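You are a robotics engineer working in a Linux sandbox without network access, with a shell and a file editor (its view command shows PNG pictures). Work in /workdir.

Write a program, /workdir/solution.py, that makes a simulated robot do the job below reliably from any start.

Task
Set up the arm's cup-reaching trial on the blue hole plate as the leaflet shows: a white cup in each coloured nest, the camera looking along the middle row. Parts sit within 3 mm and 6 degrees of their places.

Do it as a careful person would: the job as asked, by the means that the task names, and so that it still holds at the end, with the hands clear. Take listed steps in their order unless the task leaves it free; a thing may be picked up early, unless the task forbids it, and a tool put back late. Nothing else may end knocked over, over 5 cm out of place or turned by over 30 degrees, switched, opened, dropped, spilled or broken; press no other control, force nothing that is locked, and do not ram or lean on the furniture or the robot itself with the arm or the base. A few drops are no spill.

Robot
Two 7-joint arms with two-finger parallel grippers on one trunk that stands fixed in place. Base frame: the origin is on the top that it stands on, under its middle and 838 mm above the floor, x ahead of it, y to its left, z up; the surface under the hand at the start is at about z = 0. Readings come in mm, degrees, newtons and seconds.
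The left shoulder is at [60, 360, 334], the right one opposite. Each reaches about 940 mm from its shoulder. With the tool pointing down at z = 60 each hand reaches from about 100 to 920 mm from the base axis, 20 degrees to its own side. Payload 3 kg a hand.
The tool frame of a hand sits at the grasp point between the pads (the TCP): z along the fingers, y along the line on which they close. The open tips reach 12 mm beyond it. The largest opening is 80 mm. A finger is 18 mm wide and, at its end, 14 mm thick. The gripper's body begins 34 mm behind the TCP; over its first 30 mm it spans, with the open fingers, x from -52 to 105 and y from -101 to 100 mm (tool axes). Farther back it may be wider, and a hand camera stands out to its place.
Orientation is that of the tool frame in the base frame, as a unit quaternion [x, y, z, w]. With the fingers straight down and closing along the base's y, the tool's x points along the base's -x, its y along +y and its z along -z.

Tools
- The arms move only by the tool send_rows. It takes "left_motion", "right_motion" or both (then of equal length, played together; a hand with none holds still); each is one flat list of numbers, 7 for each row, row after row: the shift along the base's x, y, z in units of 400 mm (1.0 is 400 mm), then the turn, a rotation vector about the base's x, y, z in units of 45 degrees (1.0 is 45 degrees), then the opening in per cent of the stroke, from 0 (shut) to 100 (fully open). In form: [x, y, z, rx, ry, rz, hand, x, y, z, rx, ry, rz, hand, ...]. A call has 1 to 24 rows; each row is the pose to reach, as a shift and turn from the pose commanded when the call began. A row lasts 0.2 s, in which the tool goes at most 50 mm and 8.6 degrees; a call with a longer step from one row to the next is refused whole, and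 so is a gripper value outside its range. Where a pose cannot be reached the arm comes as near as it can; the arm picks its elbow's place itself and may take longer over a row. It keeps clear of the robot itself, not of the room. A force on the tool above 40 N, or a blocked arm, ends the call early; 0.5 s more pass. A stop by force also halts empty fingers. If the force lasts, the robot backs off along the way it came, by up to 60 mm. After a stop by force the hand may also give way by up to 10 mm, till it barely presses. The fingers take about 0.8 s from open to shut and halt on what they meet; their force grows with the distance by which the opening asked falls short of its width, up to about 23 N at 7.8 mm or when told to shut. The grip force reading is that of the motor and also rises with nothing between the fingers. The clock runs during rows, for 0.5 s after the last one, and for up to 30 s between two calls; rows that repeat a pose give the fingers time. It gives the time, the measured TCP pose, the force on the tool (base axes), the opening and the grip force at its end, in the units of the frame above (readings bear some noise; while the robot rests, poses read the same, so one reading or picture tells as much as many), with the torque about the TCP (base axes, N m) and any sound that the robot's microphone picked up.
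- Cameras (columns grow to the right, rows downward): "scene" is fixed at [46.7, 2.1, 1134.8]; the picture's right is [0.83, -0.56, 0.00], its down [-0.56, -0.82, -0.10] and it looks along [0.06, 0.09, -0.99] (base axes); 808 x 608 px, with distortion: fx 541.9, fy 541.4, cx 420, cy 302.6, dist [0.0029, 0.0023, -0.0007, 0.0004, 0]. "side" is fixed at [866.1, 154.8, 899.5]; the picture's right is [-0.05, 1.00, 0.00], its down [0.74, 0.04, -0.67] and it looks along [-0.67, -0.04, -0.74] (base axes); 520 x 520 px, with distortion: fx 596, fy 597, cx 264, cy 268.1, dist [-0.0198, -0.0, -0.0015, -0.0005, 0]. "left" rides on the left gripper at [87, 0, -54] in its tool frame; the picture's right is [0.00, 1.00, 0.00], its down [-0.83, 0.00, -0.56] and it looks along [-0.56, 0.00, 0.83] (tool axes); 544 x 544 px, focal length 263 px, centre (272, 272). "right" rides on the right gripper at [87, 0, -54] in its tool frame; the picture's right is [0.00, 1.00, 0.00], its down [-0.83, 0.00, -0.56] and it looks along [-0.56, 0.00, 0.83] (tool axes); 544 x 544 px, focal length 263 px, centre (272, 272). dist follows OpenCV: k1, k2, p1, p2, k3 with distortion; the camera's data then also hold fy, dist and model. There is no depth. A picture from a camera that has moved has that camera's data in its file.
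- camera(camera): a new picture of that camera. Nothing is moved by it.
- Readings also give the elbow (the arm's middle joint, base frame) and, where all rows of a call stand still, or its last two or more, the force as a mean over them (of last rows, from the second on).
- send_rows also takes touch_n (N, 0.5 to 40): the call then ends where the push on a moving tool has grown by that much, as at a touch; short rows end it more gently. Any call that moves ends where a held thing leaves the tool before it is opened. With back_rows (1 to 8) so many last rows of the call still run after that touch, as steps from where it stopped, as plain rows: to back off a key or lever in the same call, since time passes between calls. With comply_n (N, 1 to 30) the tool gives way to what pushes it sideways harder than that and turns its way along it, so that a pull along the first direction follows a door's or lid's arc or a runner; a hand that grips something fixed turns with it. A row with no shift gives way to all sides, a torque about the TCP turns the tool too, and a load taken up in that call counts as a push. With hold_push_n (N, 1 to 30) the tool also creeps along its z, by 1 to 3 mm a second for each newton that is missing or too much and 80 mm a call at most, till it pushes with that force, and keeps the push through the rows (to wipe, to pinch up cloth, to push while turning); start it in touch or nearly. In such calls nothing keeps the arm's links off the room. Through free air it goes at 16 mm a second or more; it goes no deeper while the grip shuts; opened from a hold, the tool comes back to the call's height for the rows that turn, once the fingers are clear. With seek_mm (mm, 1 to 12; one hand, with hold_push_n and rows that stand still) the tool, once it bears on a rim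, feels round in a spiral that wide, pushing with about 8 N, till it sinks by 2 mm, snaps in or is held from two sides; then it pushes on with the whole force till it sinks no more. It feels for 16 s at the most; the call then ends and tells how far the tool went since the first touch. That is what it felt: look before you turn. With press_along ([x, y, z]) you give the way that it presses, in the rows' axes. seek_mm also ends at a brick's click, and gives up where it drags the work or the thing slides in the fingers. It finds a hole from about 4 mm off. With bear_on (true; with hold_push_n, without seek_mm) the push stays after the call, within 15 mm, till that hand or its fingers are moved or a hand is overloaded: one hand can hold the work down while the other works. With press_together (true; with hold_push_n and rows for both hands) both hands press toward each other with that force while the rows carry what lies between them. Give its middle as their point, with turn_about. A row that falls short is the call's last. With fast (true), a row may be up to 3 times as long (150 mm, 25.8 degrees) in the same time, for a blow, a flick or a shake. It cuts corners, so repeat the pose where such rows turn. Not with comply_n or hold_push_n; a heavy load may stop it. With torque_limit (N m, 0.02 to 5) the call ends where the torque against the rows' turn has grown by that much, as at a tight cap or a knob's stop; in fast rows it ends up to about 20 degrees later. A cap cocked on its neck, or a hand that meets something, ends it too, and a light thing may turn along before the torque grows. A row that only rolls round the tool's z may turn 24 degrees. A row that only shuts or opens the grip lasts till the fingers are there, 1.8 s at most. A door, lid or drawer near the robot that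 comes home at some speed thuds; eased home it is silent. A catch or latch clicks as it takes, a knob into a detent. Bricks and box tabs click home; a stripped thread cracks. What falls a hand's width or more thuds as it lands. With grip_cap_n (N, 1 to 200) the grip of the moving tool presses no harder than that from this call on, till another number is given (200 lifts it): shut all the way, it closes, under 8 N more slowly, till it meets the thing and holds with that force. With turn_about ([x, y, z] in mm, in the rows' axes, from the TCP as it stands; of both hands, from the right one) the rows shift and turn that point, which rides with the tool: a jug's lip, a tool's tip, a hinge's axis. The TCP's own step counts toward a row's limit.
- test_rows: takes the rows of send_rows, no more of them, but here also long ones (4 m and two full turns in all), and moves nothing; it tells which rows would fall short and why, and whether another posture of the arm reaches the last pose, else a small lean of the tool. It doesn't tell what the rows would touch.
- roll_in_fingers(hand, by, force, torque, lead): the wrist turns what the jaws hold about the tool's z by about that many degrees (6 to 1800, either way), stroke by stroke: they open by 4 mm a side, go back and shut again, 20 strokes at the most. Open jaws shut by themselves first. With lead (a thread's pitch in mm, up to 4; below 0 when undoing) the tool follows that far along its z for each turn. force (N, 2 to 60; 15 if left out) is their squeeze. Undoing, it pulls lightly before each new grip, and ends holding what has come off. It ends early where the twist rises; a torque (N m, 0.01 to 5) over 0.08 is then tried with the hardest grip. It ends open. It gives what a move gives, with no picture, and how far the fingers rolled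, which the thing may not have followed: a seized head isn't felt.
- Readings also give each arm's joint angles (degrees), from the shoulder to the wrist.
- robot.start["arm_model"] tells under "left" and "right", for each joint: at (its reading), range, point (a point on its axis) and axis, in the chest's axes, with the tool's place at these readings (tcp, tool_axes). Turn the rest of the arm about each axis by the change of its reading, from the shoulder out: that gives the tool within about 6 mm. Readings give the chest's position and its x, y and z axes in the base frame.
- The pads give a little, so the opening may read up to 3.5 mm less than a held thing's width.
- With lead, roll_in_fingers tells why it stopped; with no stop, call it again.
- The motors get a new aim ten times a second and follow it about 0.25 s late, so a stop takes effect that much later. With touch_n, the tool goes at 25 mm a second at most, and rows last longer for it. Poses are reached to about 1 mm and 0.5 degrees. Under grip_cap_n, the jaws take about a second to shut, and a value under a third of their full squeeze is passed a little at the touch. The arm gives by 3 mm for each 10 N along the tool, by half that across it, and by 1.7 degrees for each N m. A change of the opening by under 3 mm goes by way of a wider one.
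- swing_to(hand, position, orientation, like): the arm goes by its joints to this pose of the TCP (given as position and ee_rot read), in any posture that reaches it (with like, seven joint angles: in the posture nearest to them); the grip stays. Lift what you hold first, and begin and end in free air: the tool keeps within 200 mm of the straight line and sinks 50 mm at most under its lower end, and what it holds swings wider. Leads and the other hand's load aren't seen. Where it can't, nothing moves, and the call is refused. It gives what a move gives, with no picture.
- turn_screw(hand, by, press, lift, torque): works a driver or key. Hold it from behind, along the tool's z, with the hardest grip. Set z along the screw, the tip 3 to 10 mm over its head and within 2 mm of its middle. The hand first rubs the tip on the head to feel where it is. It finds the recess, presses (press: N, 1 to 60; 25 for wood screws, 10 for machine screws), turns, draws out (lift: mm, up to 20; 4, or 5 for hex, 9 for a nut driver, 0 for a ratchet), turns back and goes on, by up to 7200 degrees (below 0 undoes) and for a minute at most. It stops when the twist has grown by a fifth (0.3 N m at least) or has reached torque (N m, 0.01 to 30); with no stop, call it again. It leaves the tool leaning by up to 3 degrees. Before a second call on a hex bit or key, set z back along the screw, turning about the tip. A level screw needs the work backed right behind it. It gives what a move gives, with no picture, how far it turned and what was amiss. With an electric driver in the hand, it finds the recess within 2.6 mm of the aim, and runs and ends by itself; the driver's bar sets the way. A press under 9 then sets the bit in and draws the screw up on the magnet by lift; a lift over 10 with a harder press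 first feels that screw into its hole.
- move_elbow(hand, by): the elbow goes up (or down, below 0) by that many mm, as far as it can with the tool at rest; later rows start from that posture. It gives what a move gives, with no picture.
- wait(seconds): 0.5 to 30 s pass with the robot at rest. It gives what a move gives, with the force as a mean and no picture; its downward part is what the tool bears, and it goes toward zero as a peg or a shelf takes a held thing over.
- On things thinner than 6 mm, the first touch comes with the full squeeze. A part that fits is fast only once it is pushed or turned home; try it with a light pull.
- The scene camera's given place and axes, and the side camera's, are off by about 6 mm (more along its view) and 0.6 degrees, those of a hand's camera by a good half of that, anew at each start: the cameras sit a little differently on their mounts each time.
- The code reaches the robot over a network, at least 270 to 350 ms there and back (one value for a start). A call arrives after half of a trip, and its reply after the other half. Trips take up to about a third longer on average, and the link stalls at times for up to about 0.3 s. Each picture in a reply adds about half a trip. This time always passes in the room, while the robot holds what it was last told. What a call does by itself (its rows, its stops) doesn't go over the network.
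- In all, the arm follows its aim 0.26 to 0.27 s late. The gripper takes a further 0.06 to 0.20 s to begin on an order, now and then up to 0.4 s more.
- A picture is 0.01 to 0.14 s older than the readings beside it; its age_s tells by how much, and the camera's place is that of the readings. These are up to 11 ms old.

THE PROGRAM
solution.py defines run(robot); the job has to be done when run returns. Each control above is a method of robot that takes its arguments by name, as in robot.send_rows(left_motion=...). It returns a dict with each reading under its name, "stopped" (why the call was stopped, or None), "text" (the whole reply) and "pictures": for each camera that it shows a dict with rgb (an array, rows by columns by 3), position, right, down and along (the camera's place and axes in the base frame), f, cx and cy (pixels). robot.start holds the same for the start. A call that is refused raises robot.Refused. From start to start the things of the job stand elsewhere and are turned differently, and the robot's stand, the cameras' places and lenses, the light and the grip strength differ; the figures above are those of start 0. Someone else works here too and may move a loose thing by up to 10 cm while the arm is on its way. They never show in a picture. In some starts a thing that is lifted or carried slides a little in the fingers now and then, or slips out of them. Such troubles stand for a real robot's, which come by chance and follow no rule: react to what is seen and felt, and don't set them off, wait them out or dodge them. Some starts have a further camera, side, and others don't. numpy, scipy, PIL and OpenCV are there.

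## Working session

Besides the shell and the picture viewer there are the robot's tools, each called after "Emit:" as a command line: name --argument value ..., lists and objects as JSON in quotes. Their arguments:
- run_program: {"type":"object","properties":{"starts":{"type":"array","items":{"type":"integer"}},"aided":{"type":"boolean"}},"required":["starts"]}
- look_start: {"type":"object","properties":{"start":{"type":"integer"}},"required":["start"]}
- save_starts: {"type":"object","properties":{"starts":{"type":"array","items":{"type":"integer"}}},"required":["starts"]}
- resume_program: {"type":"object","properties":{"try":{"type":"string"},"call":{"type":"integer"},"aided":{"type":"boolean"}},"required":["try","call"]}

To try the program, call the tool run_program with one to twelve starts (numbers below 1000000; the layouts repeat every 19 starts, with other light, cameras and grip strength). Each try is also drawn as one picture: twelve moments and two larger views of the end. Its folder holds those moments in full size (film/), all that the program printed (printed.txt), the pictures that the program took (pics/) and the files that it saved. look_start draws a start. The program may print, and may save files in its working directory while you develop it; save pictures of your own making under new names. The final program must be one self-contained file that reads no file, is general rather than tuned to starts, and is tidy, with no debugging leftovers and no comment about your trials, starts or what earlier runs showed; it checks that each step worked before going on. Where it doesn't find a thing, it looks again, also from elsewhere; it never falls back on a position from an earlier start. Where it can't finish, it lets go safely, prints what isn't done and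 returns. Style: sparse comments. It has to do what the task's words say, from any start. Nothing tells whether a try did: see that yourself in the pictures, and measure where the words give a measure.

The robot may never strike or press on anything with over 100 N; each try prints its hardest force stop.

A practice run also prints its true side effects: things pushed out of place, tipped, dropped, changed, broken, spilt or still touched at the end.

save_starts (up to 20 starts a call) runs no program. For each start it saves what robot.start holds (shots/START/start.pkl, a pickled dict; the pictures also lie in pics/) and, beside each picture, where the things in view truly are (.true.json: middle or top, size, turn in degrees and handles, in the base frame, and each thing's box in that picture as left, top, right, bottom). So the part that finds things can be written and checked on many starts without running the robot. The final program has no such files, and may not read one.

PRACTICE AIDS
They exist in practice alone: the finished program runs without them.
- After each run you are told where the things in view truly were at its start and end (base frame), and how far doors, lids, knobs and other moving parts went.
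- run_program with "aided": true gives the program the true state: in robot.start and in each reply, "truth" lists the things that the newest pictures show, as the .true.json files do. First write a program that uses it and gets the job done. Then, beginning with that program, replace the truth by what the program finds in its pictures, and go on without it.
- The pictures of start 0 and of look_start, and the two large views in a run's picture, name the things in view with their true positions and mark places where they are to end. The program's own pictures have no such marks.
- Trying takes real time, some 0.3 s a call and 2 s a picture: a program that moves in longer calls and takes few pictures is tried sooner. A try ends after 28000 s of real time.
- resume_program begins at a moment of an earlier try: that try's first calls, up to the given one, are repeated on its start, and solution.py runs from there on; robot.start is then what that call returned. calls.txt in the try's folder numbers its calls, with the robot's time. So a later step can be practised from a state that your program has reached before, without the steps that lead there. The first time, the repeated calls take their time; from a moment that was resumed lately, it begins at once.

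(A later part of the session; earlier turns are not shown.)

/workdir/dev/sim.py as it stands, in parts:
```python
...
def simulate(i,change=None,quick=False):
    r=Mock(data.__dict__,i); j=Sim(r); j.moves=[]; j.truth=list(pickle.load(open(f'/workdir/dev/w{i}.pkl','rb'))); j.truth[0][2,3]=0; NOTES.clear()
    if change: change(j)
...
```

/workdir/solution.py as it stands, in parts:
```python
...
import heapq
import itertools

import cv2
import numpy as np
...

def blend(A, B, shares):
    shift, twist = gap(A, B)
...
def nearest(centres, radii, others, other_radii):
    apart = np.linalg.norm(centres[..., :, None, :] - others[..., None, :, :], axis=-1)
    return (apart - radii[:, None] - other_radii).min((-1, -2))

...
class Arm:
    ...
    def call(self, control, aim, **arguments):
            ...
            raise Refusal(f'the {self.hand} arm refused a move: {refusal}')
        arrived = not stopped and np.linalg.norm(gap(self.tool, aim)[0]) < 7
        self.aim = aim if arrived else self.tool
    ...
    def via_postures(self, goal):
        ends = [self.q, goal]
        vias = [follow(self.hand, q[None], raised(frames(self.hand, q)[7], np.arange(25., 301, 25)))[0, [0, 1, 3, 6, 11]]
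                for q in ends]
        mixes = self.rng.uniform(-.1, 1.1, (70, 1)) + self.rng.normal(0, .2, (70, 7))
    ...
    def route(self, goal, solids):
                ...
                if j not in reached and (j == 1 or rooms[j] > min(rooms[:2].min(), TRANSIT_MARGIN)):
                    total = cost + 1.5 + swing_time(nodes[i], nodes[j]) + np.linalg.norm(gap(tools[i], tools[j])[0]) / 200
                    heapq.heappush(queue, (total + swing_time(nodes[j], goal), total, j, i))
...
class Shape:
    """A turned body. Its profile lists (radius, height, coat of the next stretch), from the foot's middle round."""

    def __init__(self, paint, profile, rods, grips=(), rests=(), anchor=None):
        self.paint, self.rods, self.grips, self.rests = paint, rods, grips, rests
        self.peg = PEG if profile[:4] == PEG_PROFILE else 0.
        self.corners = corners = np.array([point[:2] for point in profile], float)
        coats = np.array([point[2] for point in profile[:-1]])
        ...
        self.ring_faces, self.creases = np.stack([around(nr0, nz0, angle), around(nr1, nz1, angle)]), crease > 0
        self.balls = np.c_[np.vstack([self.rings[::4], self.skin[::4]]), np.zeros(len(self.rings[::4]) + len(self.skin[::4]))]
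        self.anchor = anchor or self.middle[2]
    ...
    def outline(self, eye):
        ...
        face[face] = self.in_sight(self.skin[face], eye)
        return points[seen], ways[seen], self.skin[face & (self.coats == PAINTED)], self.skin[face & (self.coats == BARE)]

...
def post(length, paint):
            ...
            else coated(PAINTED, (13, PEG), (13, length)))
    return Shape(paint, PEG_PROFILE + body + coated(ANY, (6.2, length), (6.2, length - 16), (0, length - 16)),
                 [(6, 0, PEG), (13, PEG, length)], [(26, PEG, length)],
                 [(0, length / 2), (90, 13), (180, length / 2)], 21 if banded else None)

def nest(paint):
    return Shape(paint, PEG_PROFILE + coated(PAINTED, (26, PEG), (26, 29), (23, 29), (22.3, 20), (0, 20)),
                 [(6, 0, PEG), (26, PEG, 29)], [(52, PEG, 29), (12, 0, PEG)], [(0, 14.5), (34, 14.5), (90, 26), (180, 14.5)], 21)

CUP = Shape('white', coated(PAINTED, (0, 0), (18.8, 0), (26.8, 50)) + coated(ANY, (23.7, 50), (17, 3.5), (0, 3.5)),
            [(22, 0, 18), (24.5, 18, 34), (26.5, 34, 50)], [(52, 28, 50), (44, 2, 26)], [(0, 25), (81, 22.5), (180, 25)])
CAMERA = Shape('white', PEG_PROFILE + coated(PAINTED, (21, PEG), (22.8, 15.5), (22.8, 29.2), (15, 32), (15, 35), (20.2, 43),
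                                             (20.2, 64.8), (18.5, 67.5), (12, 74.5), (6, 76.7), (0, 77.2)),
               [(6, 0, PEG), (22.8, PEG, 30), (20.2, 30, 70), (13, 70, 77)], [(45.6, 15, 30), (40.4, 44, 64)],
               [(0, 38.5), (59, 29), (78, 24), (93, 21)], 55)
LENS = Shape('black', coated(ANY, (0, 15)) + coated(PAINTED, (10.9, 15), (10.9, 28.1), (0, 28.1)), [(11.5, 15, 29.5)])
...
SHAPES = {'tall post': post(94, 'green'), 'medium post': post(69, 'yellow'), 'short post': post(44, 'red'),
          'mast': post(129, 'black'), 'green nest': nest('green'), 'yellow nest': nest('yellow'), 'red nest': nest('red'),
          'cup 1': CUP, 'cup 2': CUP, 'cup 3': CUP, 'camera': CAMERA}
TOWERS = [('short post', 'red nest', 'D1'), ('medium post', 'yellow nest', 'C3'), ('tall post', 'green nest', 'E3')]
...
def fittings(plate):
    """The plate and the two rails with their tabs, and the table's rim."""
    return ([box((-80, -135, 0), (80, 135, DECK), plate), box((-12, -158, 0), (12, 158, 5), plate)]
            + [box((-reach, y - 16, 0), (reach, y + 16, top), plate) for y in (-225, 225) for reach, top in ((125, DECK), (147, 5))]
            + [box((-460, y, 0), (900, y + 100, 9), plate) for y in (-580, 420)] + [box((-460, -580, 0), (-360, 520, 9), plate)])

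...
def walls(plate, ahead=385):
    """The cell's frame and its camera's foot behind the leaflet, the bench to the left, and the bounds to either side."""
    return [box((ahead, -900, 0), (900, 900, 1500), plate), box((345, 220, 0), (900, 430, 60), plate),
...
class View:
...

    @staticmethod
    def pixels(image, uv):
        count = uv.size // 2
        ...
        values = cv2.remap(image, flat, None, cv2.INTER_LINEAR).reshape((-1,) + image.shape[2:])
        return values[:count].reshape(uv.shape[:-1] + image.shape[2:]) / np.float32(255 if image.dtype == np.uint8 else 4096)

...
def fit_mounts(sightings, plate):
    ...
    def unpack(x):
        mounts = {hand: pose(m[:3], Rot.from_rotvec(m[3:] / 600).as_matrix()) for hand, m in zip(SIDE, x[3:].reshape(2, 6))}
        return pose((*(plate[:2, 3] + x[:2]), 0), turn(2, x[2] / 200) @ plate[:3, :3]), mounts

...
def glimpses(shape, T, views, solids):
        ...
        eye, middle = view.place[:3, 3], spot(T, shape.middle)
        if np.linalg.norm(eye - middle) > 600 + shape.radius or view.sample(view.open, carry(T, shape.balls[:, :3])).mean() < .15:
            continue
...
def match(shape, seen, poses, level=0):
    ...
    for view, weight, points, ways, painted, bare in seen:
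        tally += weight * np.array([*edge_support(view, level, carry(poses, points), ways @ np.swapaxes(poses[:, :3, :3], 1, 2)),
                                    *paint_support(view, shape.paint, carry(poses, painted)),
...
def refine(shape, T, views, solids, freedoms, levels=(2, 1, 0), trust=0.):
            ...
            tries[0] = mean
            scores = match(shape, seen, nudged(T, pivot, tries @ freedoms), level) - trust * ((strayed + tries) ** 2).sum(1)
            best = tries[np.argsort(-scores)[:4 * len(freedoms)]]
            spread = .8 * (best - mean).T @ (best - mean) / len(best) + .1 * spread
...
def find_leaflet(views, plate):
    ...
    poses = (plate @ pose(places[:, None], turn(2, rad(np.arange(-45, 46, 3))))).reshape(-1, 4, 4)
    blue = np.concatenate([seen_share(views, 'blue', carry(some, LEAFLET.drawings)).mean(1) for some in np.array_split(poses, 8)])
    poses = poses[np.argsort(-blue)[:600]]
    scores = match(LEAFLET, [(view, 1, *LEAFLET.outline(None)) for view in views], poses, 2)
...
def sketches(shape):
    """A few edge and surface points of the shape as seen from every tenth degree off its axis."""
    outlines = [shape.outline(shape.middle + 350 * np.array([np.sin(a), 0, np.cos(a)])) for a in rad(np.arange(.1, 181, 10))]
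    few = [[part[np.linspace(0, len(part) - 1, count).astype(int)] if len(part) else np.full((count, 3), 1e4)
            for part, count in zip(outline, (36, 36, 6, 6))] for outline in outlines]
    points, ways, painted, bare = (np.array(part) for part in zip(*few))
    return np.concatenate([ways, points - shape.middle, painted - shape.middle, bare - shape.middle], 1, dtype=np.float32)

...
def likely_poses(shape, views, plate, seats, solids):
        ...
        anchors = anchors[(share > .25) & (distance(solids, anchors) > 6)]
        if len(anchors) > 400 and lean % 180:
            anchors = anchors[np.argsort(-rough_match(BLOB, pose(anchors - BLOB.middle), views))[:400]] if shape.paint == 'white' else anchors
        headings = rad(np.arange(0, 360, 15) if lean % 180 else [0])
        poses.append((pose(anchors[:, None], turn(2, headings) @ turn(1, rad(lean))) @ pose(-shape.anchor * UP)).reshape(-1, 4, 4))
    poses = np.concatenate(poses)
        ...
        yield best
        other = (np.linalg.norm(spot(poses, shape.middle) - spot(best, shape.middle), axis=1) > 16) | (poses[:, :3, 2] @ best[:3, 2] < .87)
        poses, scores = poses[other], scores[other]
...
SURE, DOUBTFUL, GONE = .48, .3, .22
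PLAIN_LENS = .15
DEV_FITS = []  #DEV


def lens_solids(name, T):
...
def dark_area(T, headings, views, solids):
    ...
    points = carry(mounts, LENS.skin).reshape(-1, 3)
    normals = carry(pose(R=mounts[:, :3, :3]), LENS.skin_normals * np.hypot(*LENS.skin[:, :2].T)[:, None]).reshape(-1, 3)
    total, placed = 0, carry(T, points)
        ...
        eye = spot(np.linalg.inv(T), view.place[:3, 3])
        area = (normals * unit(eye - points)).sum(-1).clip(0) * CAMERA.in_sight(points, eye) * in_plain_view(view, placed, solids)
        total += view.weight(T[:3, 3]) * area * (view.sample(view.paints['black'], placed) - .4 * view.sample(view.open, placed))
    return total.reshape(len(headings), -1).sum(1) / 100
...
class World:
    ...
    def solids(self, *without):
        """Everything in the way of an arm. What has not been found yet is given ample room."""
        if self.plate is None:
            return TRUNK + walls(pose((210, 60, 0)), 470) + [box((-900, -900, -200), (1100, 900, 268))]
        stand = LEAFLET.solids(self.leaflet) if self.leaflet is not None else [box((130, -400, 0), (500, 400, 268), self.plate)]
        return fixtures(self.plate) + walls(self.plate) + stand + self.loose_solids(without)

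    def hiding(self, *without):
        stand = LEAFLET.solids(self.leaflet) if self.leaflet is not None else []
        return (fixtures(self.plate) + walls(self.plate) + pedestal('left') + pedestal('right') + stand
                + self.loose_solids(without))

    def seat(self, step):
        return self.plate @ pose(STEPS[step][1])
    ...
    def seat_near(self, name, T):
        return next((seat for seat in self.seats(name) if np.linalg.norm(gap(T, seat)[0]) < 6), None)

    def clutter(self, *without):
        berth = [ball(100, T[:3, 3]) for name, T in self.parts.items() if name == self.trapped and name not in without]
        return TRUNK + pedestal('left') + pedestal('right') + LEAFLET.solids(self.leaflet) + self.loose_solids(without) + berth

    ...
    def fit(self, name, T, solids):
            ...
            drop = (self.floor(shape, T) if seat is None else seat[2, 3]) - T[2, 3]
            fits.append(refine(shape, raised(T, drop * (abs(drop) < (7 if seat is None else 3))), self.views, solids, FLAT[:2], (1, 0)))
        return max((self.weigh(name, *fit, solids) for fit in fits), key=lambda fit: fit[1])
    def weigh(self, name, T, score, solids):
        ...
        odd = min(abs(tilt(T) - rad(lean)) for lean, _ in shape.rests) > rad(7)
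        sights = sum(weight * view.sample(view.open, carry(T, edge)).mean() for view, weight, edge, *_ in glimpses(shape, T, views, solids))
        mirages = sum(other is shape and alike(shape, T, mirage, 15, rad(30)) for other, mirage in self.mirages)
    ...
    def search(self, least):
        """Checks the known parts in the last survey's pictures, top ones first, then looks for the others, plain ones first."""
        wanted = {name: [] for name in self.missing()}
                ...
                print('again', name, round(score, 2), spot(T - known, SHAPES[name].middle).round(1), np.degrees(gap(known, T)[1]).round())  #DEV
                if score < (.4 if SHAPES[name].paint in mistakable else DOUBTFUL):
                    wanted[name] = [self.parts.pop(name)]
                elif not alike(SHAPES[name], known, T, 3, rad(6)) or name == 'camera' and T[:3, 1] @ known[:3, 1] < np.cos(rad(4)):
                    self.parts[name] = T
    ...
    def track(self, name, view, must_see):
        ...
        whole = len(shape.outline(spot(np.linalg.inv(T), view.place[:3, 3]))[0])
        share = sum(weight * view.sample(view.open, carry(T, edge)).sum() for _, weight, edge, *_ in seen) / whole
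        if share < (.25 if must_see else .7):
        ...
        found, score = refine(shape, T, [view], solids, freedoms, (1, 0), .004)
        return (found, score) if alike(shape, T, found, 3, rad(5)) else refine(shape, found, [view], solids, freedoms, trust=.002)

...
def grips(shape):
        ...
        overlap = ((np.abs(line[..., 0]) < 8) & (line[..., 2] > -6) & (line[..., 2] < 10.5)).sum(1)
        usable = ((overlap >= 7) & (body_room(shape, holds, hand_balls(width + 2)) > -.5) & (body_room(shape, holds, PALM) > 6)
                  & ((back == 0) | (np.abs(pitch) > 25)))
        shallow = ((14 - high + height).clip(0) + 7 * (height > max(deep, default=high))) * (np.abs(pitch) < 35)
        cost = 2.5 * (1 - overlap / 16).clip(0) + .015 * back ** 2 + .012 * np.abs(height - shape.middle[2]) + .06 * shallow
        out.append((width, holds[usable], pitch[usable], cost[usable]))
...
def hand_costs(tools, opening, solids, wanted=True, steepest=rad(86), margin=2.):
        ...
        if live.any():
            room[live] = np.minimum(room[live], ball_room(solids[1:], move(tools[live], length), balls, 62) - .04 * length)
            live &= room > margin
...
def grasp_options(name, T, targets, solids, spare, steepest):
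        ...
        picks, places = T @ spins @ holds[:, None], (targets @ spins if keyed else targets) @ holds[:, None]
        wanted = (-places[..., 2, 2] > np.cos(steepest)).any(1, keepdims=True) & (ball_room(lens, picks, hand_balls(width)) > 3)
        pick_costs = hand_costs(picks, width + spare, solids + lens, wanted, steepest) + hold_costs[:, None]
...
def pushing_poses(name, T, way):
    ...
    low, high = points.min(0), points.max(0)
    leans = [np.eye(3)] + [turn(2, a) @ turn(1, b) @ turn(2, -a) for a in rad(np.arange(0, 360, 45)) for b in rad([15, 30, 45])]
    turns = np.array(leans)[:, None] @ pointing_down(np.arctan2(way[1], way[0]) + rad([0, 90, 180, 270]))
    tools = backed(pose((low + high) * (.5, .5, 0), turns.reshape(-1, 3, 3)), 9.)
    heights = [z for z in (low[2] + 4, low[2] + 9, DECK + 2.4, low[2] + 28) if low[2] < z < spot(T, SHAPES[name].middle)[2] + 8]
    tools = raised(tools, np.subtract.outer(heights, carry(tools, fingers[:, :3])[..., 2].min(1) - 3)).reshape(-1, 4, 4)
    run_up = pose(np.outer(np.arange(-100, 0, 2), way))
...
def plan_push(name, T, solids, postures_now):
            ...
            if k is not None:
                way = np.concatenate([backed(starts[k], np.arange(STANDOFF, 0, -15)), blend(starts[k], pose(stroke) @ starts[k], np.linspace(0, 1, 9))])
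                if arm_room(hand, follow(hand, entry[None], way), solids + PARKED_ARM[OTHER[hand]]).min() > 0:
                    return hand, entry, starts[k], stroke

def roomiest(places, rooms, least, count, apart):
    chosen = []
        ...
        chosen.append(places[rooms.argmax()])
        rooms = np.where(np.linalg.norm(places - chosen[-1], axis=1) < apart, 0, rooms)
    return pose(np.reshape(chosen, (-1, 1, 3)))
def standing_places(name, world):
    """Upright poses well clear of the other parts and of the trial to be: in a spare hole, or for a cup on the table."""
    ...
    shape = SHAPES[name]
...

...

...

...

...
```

```bash
cd /workdir/dev; cat > /tmp/tidy1.py <<'E'
import sys; sys.path.insert(0,'/workdir/dev')
from ed import sub
sub('20',"""        vias = [follow(self.hand, q[None], raised(frames(self.hand, q)[7], np.arange(25., 301, 25)))[0, [0, 1, 3, 6, 11]]
                for q in ends]""","""        lifts = [raised(frames(self.hand, q)[7], np.arange(25., 301, 25)) for q in ends]
        vias = [follow(self.hand, q[None], lift)[0, [0, 1, 3, 6, 11]] for q, lift in zip(ends, lifts)]""")
sub('20',"""                    total = cost + 1.5 + swing_time(nodes[i], nodes[j]) + np.linalg.norm(gap(tools[i], tools[j])[0]) / 200""",
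"""                    total = cost + 1.5 + swing_time(nodes[i], nodes[j]) + apart(tools[i], tools[j]) / 200""")
sub('10',"""def blend(A, B, shares):""","""def apart(A, B):
    return np.linalg.norm(B[:3, 3] - A[:3, 3])


def blend(A, B, shares):""")
sub('20',"""    apart = np.linalg.norm(centres[..., :, None, :] - others[..., None, :, :], axis=-1)
    return (apart - radii""","""    spans = np.linalg.norm(centres[..., :, None, :] - others[..., None, :, :], axis=-1)
    return (spans - radii""")
sub('20',"np.linalg.norm(gap(self.tool, aim)[0]) < 7","apart(self.tool, aim) < 7")
sub('50',"np.linalg.norm(gap(T, seat)[0]) < 6","apart(T, seat) < 6")
sub('70',"np.linalg.norm(gap(arm.tool, tool)[0]) > 5","apart(arm.tool, tool) > 5")
sub('70',"            on_seat = np.linalg.norm(gap(seat, T)[0]) < 5\n            if not best[0].hand or best[0].cost > 5 and not on_seat:","            if not best[0].hand or best[0].cost > 5 and apart(seat, T) >= 5:")
sub('70',"(name not in world.tops(), np.linalg.norm(gap(world.parts[name], world.seat(step))[0])))","(name not in world.tops(), apart(world.parts[name], world.seat(step))))")
sub('70',"""        apart = {other: min(np.hypot(*(middle - point)[:2]) for point in points) for other, middle in middles.items()}
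        return sorted((other for other in apart if apart[other] < reach), key=apart.get)""","""        spans = {other: min(np.hypot(*(middle - point)[:2]) for point in points) for other, middle in middles.items()}
        return sorted((other for other in spans if spans[other] < reach), key=spans.get)""")
sub('60',"def roomiest(places, rooms, least, count, apart):","def roomiest(places, rooms, least, count, spacing):")
sub('60',"axis=1) < apart, 0, rooms)","axis=1) < spacing, 0, rooms)")
sub('30',"""        self.balls = np.c_[np.vstack([self.rings[::4], self.skin[::4]]), np.zeros(len(self.rings[::4]) + len(self.skin[::4]))]""",
"""        self.balls = np.pad(np.vstack([self.rings[::4], self.skin[::4]]), ((0, 0), (0, 1)))""")
sub('30',"""        return points[seen], ways[seen], self.skin[face & (self.coats == PAINTED)], self.skin[face & (self.coats == BARE)]""",
"""        return points[seen], ways[seen], *(self.skin[face & (self.coats == coat)] for coat in (PAINTED, BARE))""")
sub('30',"""    \"\"\"A turned body. Its profile lists (radius, height, coat of the next stretch), from the foot's middle round.\"\"\"
""","""    \"\"\"A turned body.

    profile: (radius, height, coat of the next stretch), from the foot's middle round to the top's.
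    rods: (radius, from, to) that enclose it. grips: (width, from, to). rests: (lean in degrees, height of its middle).
    \"\"\"
""")
sub('30',"""    return Shape(paint, PEG_PROFILE + body + coated(ANY, (6.2, length), (6.2, length - 16), (0, length - 16)),
                 [(6, 0, PEG), (13, PEG, length)], [(26, PEG, length)],
                 [(0, length / 2), (90, 13), (180, length / 2)], 21 if banded else None)""",
"""    return Shape(paint, PEG_PROFILE + body + coated(ANY, (6.2, length), (6.2, length - 16), (0, length - 16)),
                 rods=[(6, 0, PEG), (13, PEG, length)], grips=[(26, PEG, length)],
                 rests=[(0, length / 2), (90, 13), (180, length / 2)], anchor=21 if banded else None)""")
sub('30',"""                 [(6, 0, PEG), (26, PEG, 29)], [(52, PEG, 29), (12, 0, PEG)], [(0, 14.5), (34, 14.5), (90, 26), (180, 14.5)], 21)""",
"""                 rods=[(6, 0, PEG), (26, PEG, 29)], grips=[(52, PEG, 29), (12, 0, PEG)],
                 rests=[(0, 14.5), (34, 14.5), (90, 26), (180, 14.5)], anchor=21)""")
sub('30',"""            [(22, 0, 18), (24.5, 18, 34), (26.5, 34, 50)], [(52, 28, 50), (44, 2, 26)], [(0, 25), (81, 22.5), (180, 25)])
CAMERA = Shape('white', PEG_PROFILE + coated(PAINTED, (21, PEG), (22.8, 15.5), (22.8, 29.2), (15, 32), (15, 35), (20.2, 43),
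                                             (20.2, 64.8), (18.5, 67.5), (12, 74.5), (6, 76.7), (0, 77.2)),
               [(6, 0, PEG), (22.8, PEG, 30), (20.2, 30, 70), (13, 70, 77)], [(45.6, 15, 30), (40.4, 44, 64)],
               [(0, 38.5), (59, 29), (78, 24), (93, 21)], 55)""",
"""            rods=[(22, 0, 18), (24.5, 18, 34), (26.5, 34, 50)], grips=[(52, 28, 50), (44, 2, 26)],
            rests=[(0, 25), (81, 22.5), (180, 25)])
CAMERA = Shape('white', PEG_PROFILE + coated(PAINTED, (21, PEG), (22.8, 15.5), (22.8, 29.2), (15, 32), (15, 35),
                                             (20.2, 43), (20.2, 64.8), (18.5, 67.5), (12, 74.5), (6, 76.7), (0, 77.2)),
               rods=[(6, 0, PEG), (22.8, PEG, 30), (20.2, 30, 70), (13, 70, 77)],
               grips=[(45.6, 15, 30), (40.4, 44, 64)], rests=[(0, 38.5), (59, 29), (78, 24), (93, 21)], anchor=55)""")
sub('30',"""          'mast': post(129, 'black'), 'green nest': nest('green'), 'yellow nest': nest('yellow'), 'red nest': nest('red'),
          'cup 1': CUP,""","""          'mast': post(129, 'black'), 'green nest': nest('green'), 'yellow nest': nest('yellow'),
          'red nest': nest('red'), 'cup 1': CUP,""")
sub('30',"""    return ([box((-80, -135, 0), (80, 135, DECK), plate), box((-12, -158, 0), (12, 158, 5), plate)]
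            + [box((-reach, y - 16, 0), (reach, y + 16, top), plate) for y in (-225, 225) for reach, top in ((125, DECK), (147, 5))]
            + [box((-460, y, 0), (900, y + 100, 9), plate) for y in (-580, 420)] + [box((-460, -580, 0), (-360, 520, 9), plate)])""",
"""    rails = [box((-reach, y - 16, 0), (reach, y + 16, top), plate)
             for y in (-225, 225) for reach, top in ((125, DECK), (147, 5))]
    rim = [box((-460, y, 0), (900, y + 100, 9), plate) for y in (-580, 420)]
    rim.append(box((-460, -580, 0), (-360, 520, 9), plate))
    return [box((-80, -135, 0), (80, 135, DECK), plate), box((-12, -158, 0), (12, 158, 5), plate)] + rails + rim""")
sub('30',"The cell's frame and its camera's foot behind the leaflet, the bench to the left, and the bounds to either side.","The cell's frame and its camera's foot behind the leaflet, the bench to the left, and the side bounds.")
sub('40',"""        return values[:count].reshape(uv.shape[:-1] + image.shape[2:]) / np.float32(255 if image.dtype == np.uint8 else 4096)""",
"""        full = np.float32(255 if image.dtype == np.uint8 else 4096)
        return values[:count].reshape(uv.shape[:-1] + image.shape[2:]) / full""")
sub('40',"""        mounts = {hand: pose(m[:3], Rot.from_rotvec(m[3:] / 600).as_matrix()) for hand, m in zip(SIDE, x[3:].reshape(2, 6))}
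        return pose((*(plate[:2, 3] + x[:2]), 0), turn(2, x[2] / 200) @ plate[:3, :3]), mounts""",
"""        mounts = [pose(m[:3], Rot.from_rotvec(m[3:] / 600).as_matrix()) for m in x[3:].reshape(2, 6)]
        return pose((*(plate[:2, 3] + x[:2]), 0), turn(2, x[2] / 200) @ plate[:3, :3]), dict(zip(SIDE, mounts))""")
sub('45',"""        if np.linalg.norm(eye - middle) > 600 + shape.radius or view.sample(view.open, carry(T, shape.balls[:, :3])).mean() < .15:""",
"""        if np.linalg.norm(eye - middle) > 600 + shape.radius or view.shows(T, shape.balls[:, :3]).mean() < .15:""")
sub('40',"""    @staticmethod
    def pixels""","""    def shows(self, T, points):
        return self.sample(self.open, carry(T, points))

    @staticmethod
    def pixels""")
sub('50',"""        sights = sum(weight * view.sample(view.open, carry(T, edge)).mean() for view, weight, edge, *_ in glimpses(shape, T, views, solids))""",
"""        sights = sum(weight * view.shows(T, edge).mean() for view, weight, edge, *_ in glimpses(shape, T, views, solids))""")
sub('50',"weight * view.sample(view.open, carry(T, edge)).sum() for","weight * view.shows(T, edge).sum() for")
sub('45',"""        tally += weight * np.array([*edge_support(view, level, carry(poses, points), ways @ np.swapaxes(poses[:, :3, :3], 1, 2)),""",
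"""        turned = ways @ np.swapaxes(poses[:, :3, :3], 1, 2)
        tally += weight * np.array([*edge_support(view, level, carry(poses, points), turned),""")
sub('45',"""            scores = match(shape, seen, nudged(T, pivot, tries @ freedoms), level) - trust * ((strayed + tries) ** 2).sum(1)""",
"""            scores = match(shape, seen, nudged(T, pivot, tries @ freedoms), level)
            scores -= trust * ((strayed + tries) ** 2).sum(1)""")
sub('45',"""    blue = np.concatenate([seen_share(views, 'blue', carry(some, LEAFLET.drawings)).mean(1) for some in np.array_split(poses, 8)])""",
"""    blue = np.concatenate([seen_share(views, 'blue', carry(some, LEAFLET.drawings)).mean(1)
                           for some in np.array_split(poses, 8)])""")
sub('45',"""    outlines = [shape.outline(shape.middle + 350 * np.array([np.sin(a), 0, np.cos(a)])) for a in rad(np.arange(.1, 181, 10))]""",
"""    angles = rad(np.arange(.1, 181, 10))
    outlines = [shape.outline(eye) for eye in shape.middle + 350 * around(np.sin(angles), np.cos(angles), 0)]""")
sub('45',"""    points, ways, painted, bare = (np.array(part) for part in zip(*few))
    return np.concatenate([ways, points - shape.middle, painted - shape.middle, bare - shape.middle], 1, dtype=np.float32)""",
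"""    points, ways, painted, bare = (np.array(part) for part in zip(*few))
    return np.concatenate([ways] + [part - shape.middle for part in (points, painted, bare)], 1, dtype=np.float32)""")
sub('45',"""        if len(anchors) > 400 and lean % 180:
            anchors = anchors[np.argsort(-rough_match(BLOB, pose(anchors - BLOB.middle), views))[:400]] if shape.paint == 'white' else anchors""",
"""        if len(anchors) > 400 and lean % 180 and shape.paint == 'white':
            anchors = anchors[np.argsort(-rough_match(BLOB, pose(anchors - BLOB.middle), views))[:400]]""")
sub('45',"""        poses.append((pose(anchors[:, None], turn(2, headings) @ turn(1, rad(lean))) @ pose(-shape.anchor * UP)).reshape(-1, 4, 4))""",
"""        resting = pose(anchors[:, None], turn(2, headings) @ turn(1, rad(lean))) @ pose(-shape.anchor * UP)
        poses.append(resting.reshape(-1, 4, 4))""")
sub('45',"""        other = (np.linalg.norm(spot(poses, shape.middle) - spot(best, shape.middle), axis=1) > 16) | (poses[:, :3, 2] @ best[:3, 2] < .87)""",
"""        other = (np.linalg.norm(spot(poses - best, shape.middle), axis=1) > 16) | (poses[:, :3, 2] @ best[:3, 2] < .87)""")
sub('50',"""    normals = carry(pose(R=mounts[:, :3, :3]), LENS.skin_normals * np.hypot(*LENS.skin[:, :2].T)[:, None]).reshape(-1, 3)""",
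"""    patches = LENS.skin_normals * np.hypot(*LENS.skin[:, :2].T)[:, None]
    normals = carry(pose(R=mounts[:, :3, :3]), patches).reshape(-1, 3)""")
sub('50',"""        area = (normals * unit(eye - points)).sum(-1).clip(0) * CAMERA.in_sight(points, eye) * in_plain_view(view, placed, solids)
        total += view.weight(T[:3, 3]) * area * (view.sample(view.paints['black'], placed) - .4 * view.sample(view.open, placed))""",
"""        seen = CAMERA.in_sight(points, eye) & in_plain_view(view, placed, solids)
        dark = view.sample(view.paints['black'], placed) - .4 * view.sample(view.open, placed)
        total += view.weight(T[:3, 3]) * (normals * unit(eye - points)).sum(-1).clip(0) * seen * dark""")
sub('50',"""        if self.plate is None:
            return TRUNK + walls(pose((210, 60, 0)), 470) + [box((-900, -900, -200), (1100, 900, 268))]
        stand = LEAFLET.solids(self.leaflet) if self.leaflet is not None else [box((130, -400, 0), (500, 400, 268), self.plate)]
        return fixtures(self.plate) + walls(self.plate) + stand + self.loose_solids(without)

    def hiding(self, *without):
        stand = LEAFLET.solids(self.leaflet) if self.leaflet is not None else []
        return (fixtures(self.plate) + walls(self.plate) + pedestal('left') + pedestal('right') + stand
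                + self.loose_solids(without))
""","""        if self.plate is None:
            return TRUNK + UNSEEN_ROOM
        stand = self.stand() or [box((130, -400, 0), (500, 400, 268), self.plate)]
        return fixtures(self.plate) + walls(self.plate) + stand + self.loose_solids(without)

    def stand(self):
        return [] if self.leaflet is None else LEAFLET.solids(self.leaflet)

    def hiding(self, *without):
        return fixtures(self.plate) + walls(self.plate) + PEDESTALS + self.stand() + self.loose_solids(without)
""")
sub('50',"return TRUNK + pedestal('left') + pedestal('right') + LEAFLET.solids(self.leaflet) + self.loose_solids(without) + berth","return TRUNK + PEDESTALS + self.stand() + self.loose_solids(without) + berth")
sub('50',"PLAIN_LENS = .15\n","PLAIN_LENS = .15\nPEDESTALS = pedestal('left') + pedestal('right')\nUNSEEN_ROOM = walls(pose((210, 60, 0)), 470) + [box((-900, -900, -200), (1100, 900, 268))]\n")
sub('50',"""            fits.append(refine(shape, raised(T, drop * (abs(drop) < (7 if seat is None else 3))), self.views, solids, FLAT[:2], (1, 0)))""",
"""            T = raised(T, drop) if abs(drop) < (7 if seat is None else 3) else T
            fits.append(refine(shape, T, self.views, solids, FLAT[:2], (1, 0)))""")
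sub('50',"Checks the known parts in the last survey's pictures, top ones first, then looks for the others, plain ones first.","Checks the known parts in the survey's pictures, top ones first, then looks for the others.")
sub('50',"""                if score < (.4 if SHAPES[name].paint in mistakable else DOUBTFUL):
                    wanted[name] = [self.parts.pop(name)]
                elif not alike(SHAPES[name], known, T, 3, rad(6)) or name == 'camera' and T[:3, 1] @ known[:3, 1] < np.cos(rad(4)):""",
"""                turned = name == 'camera' and T[:3, 1] @ known[:3, 1] < np.cos(rad(4))
                if score < (.4 if SHAPES[name].paint in mistakable else DOUBTFUL):
                    wanted[name] = [self.parts.pop(name)]
                elif turned or not alike(SHAPES[name], known, T, 3, rad(6)):""")
sub('50',"""        return (found, score) if alike(shape, T, found, 3, rad(5)) else refine(shape, found, [view], solids, freedoms, trust=.002)""",
"""        if alike(shape, T, found, 3, rad(5)):
            return found, score
        return refine(shape, found, [view], solids, freedoms, trust=.002)""")
sub('60',"""        usable = ((overlap >= 7) & (body_room(shape, holds, hand_balls(width + 2)) > -.5) & (body_room(shape, holds, PALM) > 6)
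                  & ((back == 0) | (np.abs(pitch) > 25)))""","""        clear = (body_room(shape, holds, hand_balls(width + 2)) > -.5) & (body_room(shape, holds, PALM) > 6)
        usable = clear & (overlap >= 7) & ((back == 0) | (np.abs(pitch) > 25))""")
sub('60',"""        cost = 2.5 * (1 - overlap / 16).clip(0) + .015 * back ** 2 + .012 * np.abs(height - shape.middle[2]) + .06 * shallow""",
"""        cost = (2.5 * (1 - overlap / 16).clip(0) + .015 * back ** 2 + .012 * np.abs(height - shape.middle[2])
                + .06 * shallow)""")
sub('60',"""            room[live] = np.minimum(room[live], ball_room(solids[1:], move(tools[live], length), balls, 62) - .04 * length)""",
"""            on_the_way = ball_room(solids[1:], move(tools[live], length), balls, 62) - .04 * length
            room[live] = np.minimum(room[live], on_the_way)""")
sub('60',"""        wanted = (-places[..., 2, 2] > np.cos(steepest)).any(1, keepdims=True) & (ball_room(lens, picks, hand_balls(width)) > 3)""",
"""        wanted = ball_room(lens, picks, hand_balls(width)) > 3
        wanted &= (-places[..., 2, 2] > np.cos(steepest)).any(1, keepdims=True)""")
sub('60',"""    leans = [np.eye(3)] + [turn(2, a) @ turn(1, b) @ turn(2, -a) for a in rad(np.arange(0, 360, 45)) for b in rad([15, 30, 45])]""",
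"""    leans = [np.eye(3)] + [turn(2, heading) @ turn(1, lean) @ turn(2, -heading)
                           for heading in rad(np.arange(0, 360, 45)) for lean in rad([15, 30, 45])]""")
sub('60',"""    heights = [z for z in (low[2] + 4, low[2] + 9, DECK + 2.4, low[2] + 28) if low[2] < z < spot(T, SHAPES[name].middle)[2] + 8]
    tools = raised(tools, np.subtract.outer(heights, carry(tools, fingers[:, :3])[..., 2].min(1) - 3)).reshape(-1, 4, 4)""",
"""    highest, tips = spot(T, SHAPES[name].middle)[2] + 8, carry(tools, fingers[:, :3])[..., 2].min(1) - 3
    heights = [z for z in (low[2] + 4, low[2] + 9, DECK + 2.4, low[2] + 28) if low[2] < z < highest]
    tools = raised(tools, np.subtract.outer(heights, tips)).reshape(-1, 4, 4)""")
sub('60',"""                way = np.concatenate([backed(starts[k], np.arange(STANDOFF, 0, -15)), blend(starts[k], pose(stroke) @ starts[k], np.linspace(0, 1, 9))])""",
"""                way = np.concatenate([backed(starts[k], np.arange(STANDOFF, 0, -15)),
                                      pose(np.outer(np.linspace(0, 1, 9), stroke)) @ starts[k]])""")
sub('60',"Upright poses well clear of the other parts and of the trial to be: in a spare hole, or for a cup on the table.","Upright poses well clear of the other parts and of the trial: in a spare hole or, for a cup, on the table.")
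sub('60',"Targets in which a part rests in the open, leaning about so much; the trial camera keeps its lens as it is in T.","Targets in which a part rests in the open, leaning about so much; the trial camera's lens stays as in T.")
sub('70',"""        if len(path):
            free = arm_room(arm.hand, follow(arm.hand, arm.q[None], path)[0], walls(self.world.plate) if self.world.plate is not None else []) > -12""",
"""        solids = [] if self.world.plate is None else walls(self.world.plate)
        if len(path):
            free = arm_room(arm.hand, follow(arm.hand, arm.q[None], path)[0], solids) > -12""")
sub('70',"""        raise Stuck('I cannot find ' + ('the plate' if world.plate is None else ', '.join(world.missing()) or 'the leaflet'))""",
"""        lacking = ['plate'] if world.plate is None else ['leaflet'] if world.leaflet is None else world.missing()
        raise Stuck(f'I cannot find the {", ".join(lacking)}')""")
sub('70',"""        gone = [other for other, (_, score) in tracks.items() if score is not None and score < GONE / (1 if other == name else 1.8)]""",
"""        gone = [other for other, (_, score) in tracks.items()
                if score is not None and score < (GONE if other == name else GONE / 1.8)]""")
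sub('70',"""        yaws, pitches, backs = np.array(list(itertools.product(rad(np.arange(-60, 61, 15)), rad([0, 15, 30]), (60, 90)))).T""",
"""        outlooks = itertools.product(rad(np.arange(-60, 61, 15)), rad([0, 15, 30]), (60, 90))
        yaws, pitches, backs = np.array(list(outlooks)).T""")
sub('70',"""        costs += [sum(2 * np.exp(-3 * np.sum(gap(tool, other)[1] ** 2)) for _, other in self.failures) for tool in tools]""",
"""        for _, failed in self.failures:
            costs += [2 * np.exp(-3 * np.sum(gap(tool, failed)[1] ** 2)) for tool in tools]""")
sub('70',"""        return plan_move(name, T, targets, self.world.solids(name, *without), {hand: arm.q for hand, arm in self.arms.items()}, self.failures)""",
"""        return plan_move(name, T, targets, self.world.solids(name, *without), self.postures(), self.failures)""")
sub('70',"""        world, now = self.world, {hand: arm.q for hand, arm in self.arms.items()}
        push = self.cleared.count(name) < 6 and plan_push(name, world.parts[name], world.solids(name), now)""",
"""        world = self.world
        push = self.cleared.count(name) < 6 and plan_push(name, world.parts[name], world.solids(name), self.postures())""")
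sub('70',"""    def obstacles(self, arm):""","""    def postures(self):
        return {hand: arm.q for hand, arm in self.arms.items()}

    def obstacles(self, arm):""")
sub('70',"""        tops = sorted((top for top in tops if top not in self.cleared), key=lambda top: (in_vain[top], top not in loose))""",
"""        tops = [top for top in tops if top not in self.cleared]
        tops.sort(key=lambda top: (in_vain[top], top not in loose))""")
sub('70',"    except (Stuck, Trouble) as reason:\n        print(f'Giving up: {reason}.')","    except Exception as reason:\n        traceback.print_exc()  #DEV\n        print(f'Giving up: {reason}.')")
sub('10',"import itertools\n","import itertools\nimport traceback  #DEV\n")
E
python3 /tmp/tidy1.py; cd ..; grep -n "blend" src/*.py dev/*hook.py; awk 'length>120 && !/#DEV$/ {sub(/src\//,"",FILENAME); print substr(FILENAME,1,2)":"FNR":"$0}' src/*.py
cat > dev/unused.py <<'E'
import ast,re,collections
s=open('/workdir/solution.py').read(); t=ast.parse(s)
names=collections.Counter(re.findall(r'[A-Za-z_]\w*',s))
for n in ast.walk(t):
    if isinstance(n,(ast.FunctionDef,ast.ClassDef)) and names[n.name]<2: print('unused def',n.name)
    if isinstance(n,ast.Name) and isinstance(n.ctx,ast.Store) and names[n.id]<2: print('unused name',n.id,n.lineno)
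    if isinstance(n,ast.Attribute) and isinstance(n.ctx,ast.Store) and names[n.attr]<2: print('unused attr',n.attr,n.lineno)
    if isinstance(n,ast.FunctionDef):
        st={x.id for x in ast.walk(n) if isinstance(x,ast.Name) and isinstance(x.ctx,ast.Store)}|{a.arg for a in n.args.args}
        ld={x.id for x in ast.walk(n) if isinstance(x,ast.Name) and isinstance(x.ctx,ast.Load)}
        if st-ld-{'_','self'}: print('unused local',n.name,st-ld)
        g={x.name for x in t.body if isinstance(x,ast.FunctionDef)}
        if st&g: print('shadows',n.name,st&g)
E
dev/build.sh final; python3 dev/unused.py
```

```text
src/10_geo.py:68:def blend(A, B, shares):
50:180:        sights = sum(weight * view.shows(T, edge).mean() for view, weight, edge, *_ in glimpses(shape, T, views, solids))
1832 solution.py
shadows backed {'distance'}
unused def blend
shadows postures {'first'}
unused def run
shadows __init__ {'grips'}
unused local outline {'eye'}
shadows dig_out {'loose'}
```

```bash
cd /workdir/dev; export OMP_NUM_THREADS=1 OPENBLAS_NUM_THREADS=1; python3 - <<'E'
from ed import sub
sub('10','''def blend(A, B, shares):
    shift, twist = gap(A, B)
    return pose(A[:3, 3] + np.outer(shares, shift), Rot.from_rotvec(np.outer(shares, twist)).as_matrix() @ A[:3, :3])


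''','')
sub('10','''def backed(T, distance):
    return T @ pose(np.multiply.outer(distance, -UP))''','''def backed(T, length):
    return T @ pose(np.multiply.outer(length, -UP))''')
sub('10',"        first = np.arcsin(-e[:, 1] / a)\n    out = []\n    for q5 in (first, np.pi - first):","        roll = np.arcsin(-e[:, 1] / a)\n    out = []\n    for q5 in (roll, np.pi - roll):")
sub('50',"""        sights = sum(weight * view.shows(T, edge).mean() for view, weight, edge, *_ in glimpses(shape, T, views, solids))""",
"""        seen = glimpses(shape, T, views, solids)
        sights = sum(weight * view.shows(T, edge).mean() for view, weight, edge, *_ in seen)""")
sub('45',"def loose(T, shift, lean):","def shift_and_lean(T, shift, lean):")
sub('50',"loose(T, 4, 8)","shift_and_lean(T, 4, 8)")
sub('60',"def grips(shape):","def ways_to_hold(shape):")
sub('60',"in grips(SHAPES[name]):","in ways_to_hold(SHAPES[name]):")
sub('60',"in grips(shape):","in ways_to_hold(shape):")
sub('60','"""Ways to hold the shape, by width: tool poses in its frame that close along its y, their pitches and costs."""','"""For each width: tool poses in the shape\'s frame that close along its y, with their pitches and costs."""')
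E
grep -n "grips(\|[^_.]loose(" *.py | head; ./build.sh final; python3 unused.py; ./build.sh dev
(timeout 500 python3 sim.py 0 3 7 13 > /tmp/a.txt 2>&1 & timeout 500 python3 sim.py 11 15 17 18 > /tmp/b.txt 2>&1; wait); cat /tmp/a.txt /tmp/b.txt | cut -c1-220
```

```text
t14.py:7:    for w,H,P,c in grips(SHAPES[name]):
t4.py:21:            T=max([refine(sh,pose(t['centre'],turn(2,a)@turn(1,rad(t['tilt'])))@pose(-sh.middle),V,solids,loose(pose(R=turn(2,a)@turn(1,rad(t['tilt']))),3,6)) for a in np.arange(0,6.2,.52)],key=lambda r:r[1])[0]
t4.py:22:        t0=time.time(); T,s=refine(sh,T,V+C,solids,loose(T,3,4)); 
t6.py:10:            T,s=refine(sh,T,V,solids,loose(T,4,8)); e=min(np.linalg.norm(spot(T,sh.middle)-t['centre'])+abs(np.degrees(tilt(T))-t['tilt'])/3 for t in tr)
v2.py:2:for w,h,p,c in grips(CUP): print(w,sorted(set(p.astype(int).tolist())))
1828 solution.py
unused def run
unused local outline {'eye'}
1862 solution.py
0 ok 341s cpu 72 tp:l2.9 mp:l2.8*90 mp:l6.4 sp:l1.5 mm:l1.2 rn:r3.2 yn:r3.5 gn:r3.0 cc:r2.6 cc:r1.0 c2:r1.0 c3:r1.1 c1:l1.8 []
3 ok 335s cpu 65 tp:l1.4 mp:r4.5 sp:l4.4 mm:l2.5 yn:l4.7 rn:r2.9 gn:l3.3 cc:r3.9 c2:r1.5 c3:r2.2 c1:r1.7 []
7 ok 318s cpu 43 tp:l1.0 mp:l1.1 sp:l1.4 mm:l1.2 rn:l2.0 yn:l1.6 gn:l2.4 cc:l5.0 cc:l1.7 c3:r2.7 c2:r1.7 c1:r1.7 []
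13 ok 334s cpu 59 tp:l2.9*90 tp:l6.1 mp:l1.0 sp:l2.2 mm:l1.1 rn:r4.4 yn:r1.6 gn:l2.3 cc:l2.2 c3:r3.6 c1:r1.5 c2:r2.2 []
11 ok 313s cpu 74 tp:l0.8 mp:l0.9 sp:l1.2 mm:l1.2 rn:l1.4 yn:l3.1 gn:r2.6 cc:r6.2 cc:r0.8 c2:r1.2 c3:r2.5 c1:r1.7 []
15 ok 323s cpu 51 tp:l0.9 mp:l4.4 sp:l1.6 mm:l1.3 rn:l1.4 yn:l2.7 gn:r2.4 cc:l7.5 cc:r1.8 c1:r1.2 c2:r1.1 c3:r2.1 []
17 ok 282s cpu 36 tp:l1.0 mp:l0.8 sp:l1.6 mm:l1.2 rn:l1.5 yn:l2.0 gn:l1.8 cc:l7.4 c2:r2.2 c3:r1.5 c1:r1.7 []
18 ok 303s cpu 45 tp:l1.1 mp:l3.3 sp:l1.7 yn:r3.0*0 mm:r1.4 rn:r2.2 yn:r1.8 gn:r1.5 cc:r1.9 c2:r0.9 c1:l1.8 c3:l4.6 []
```

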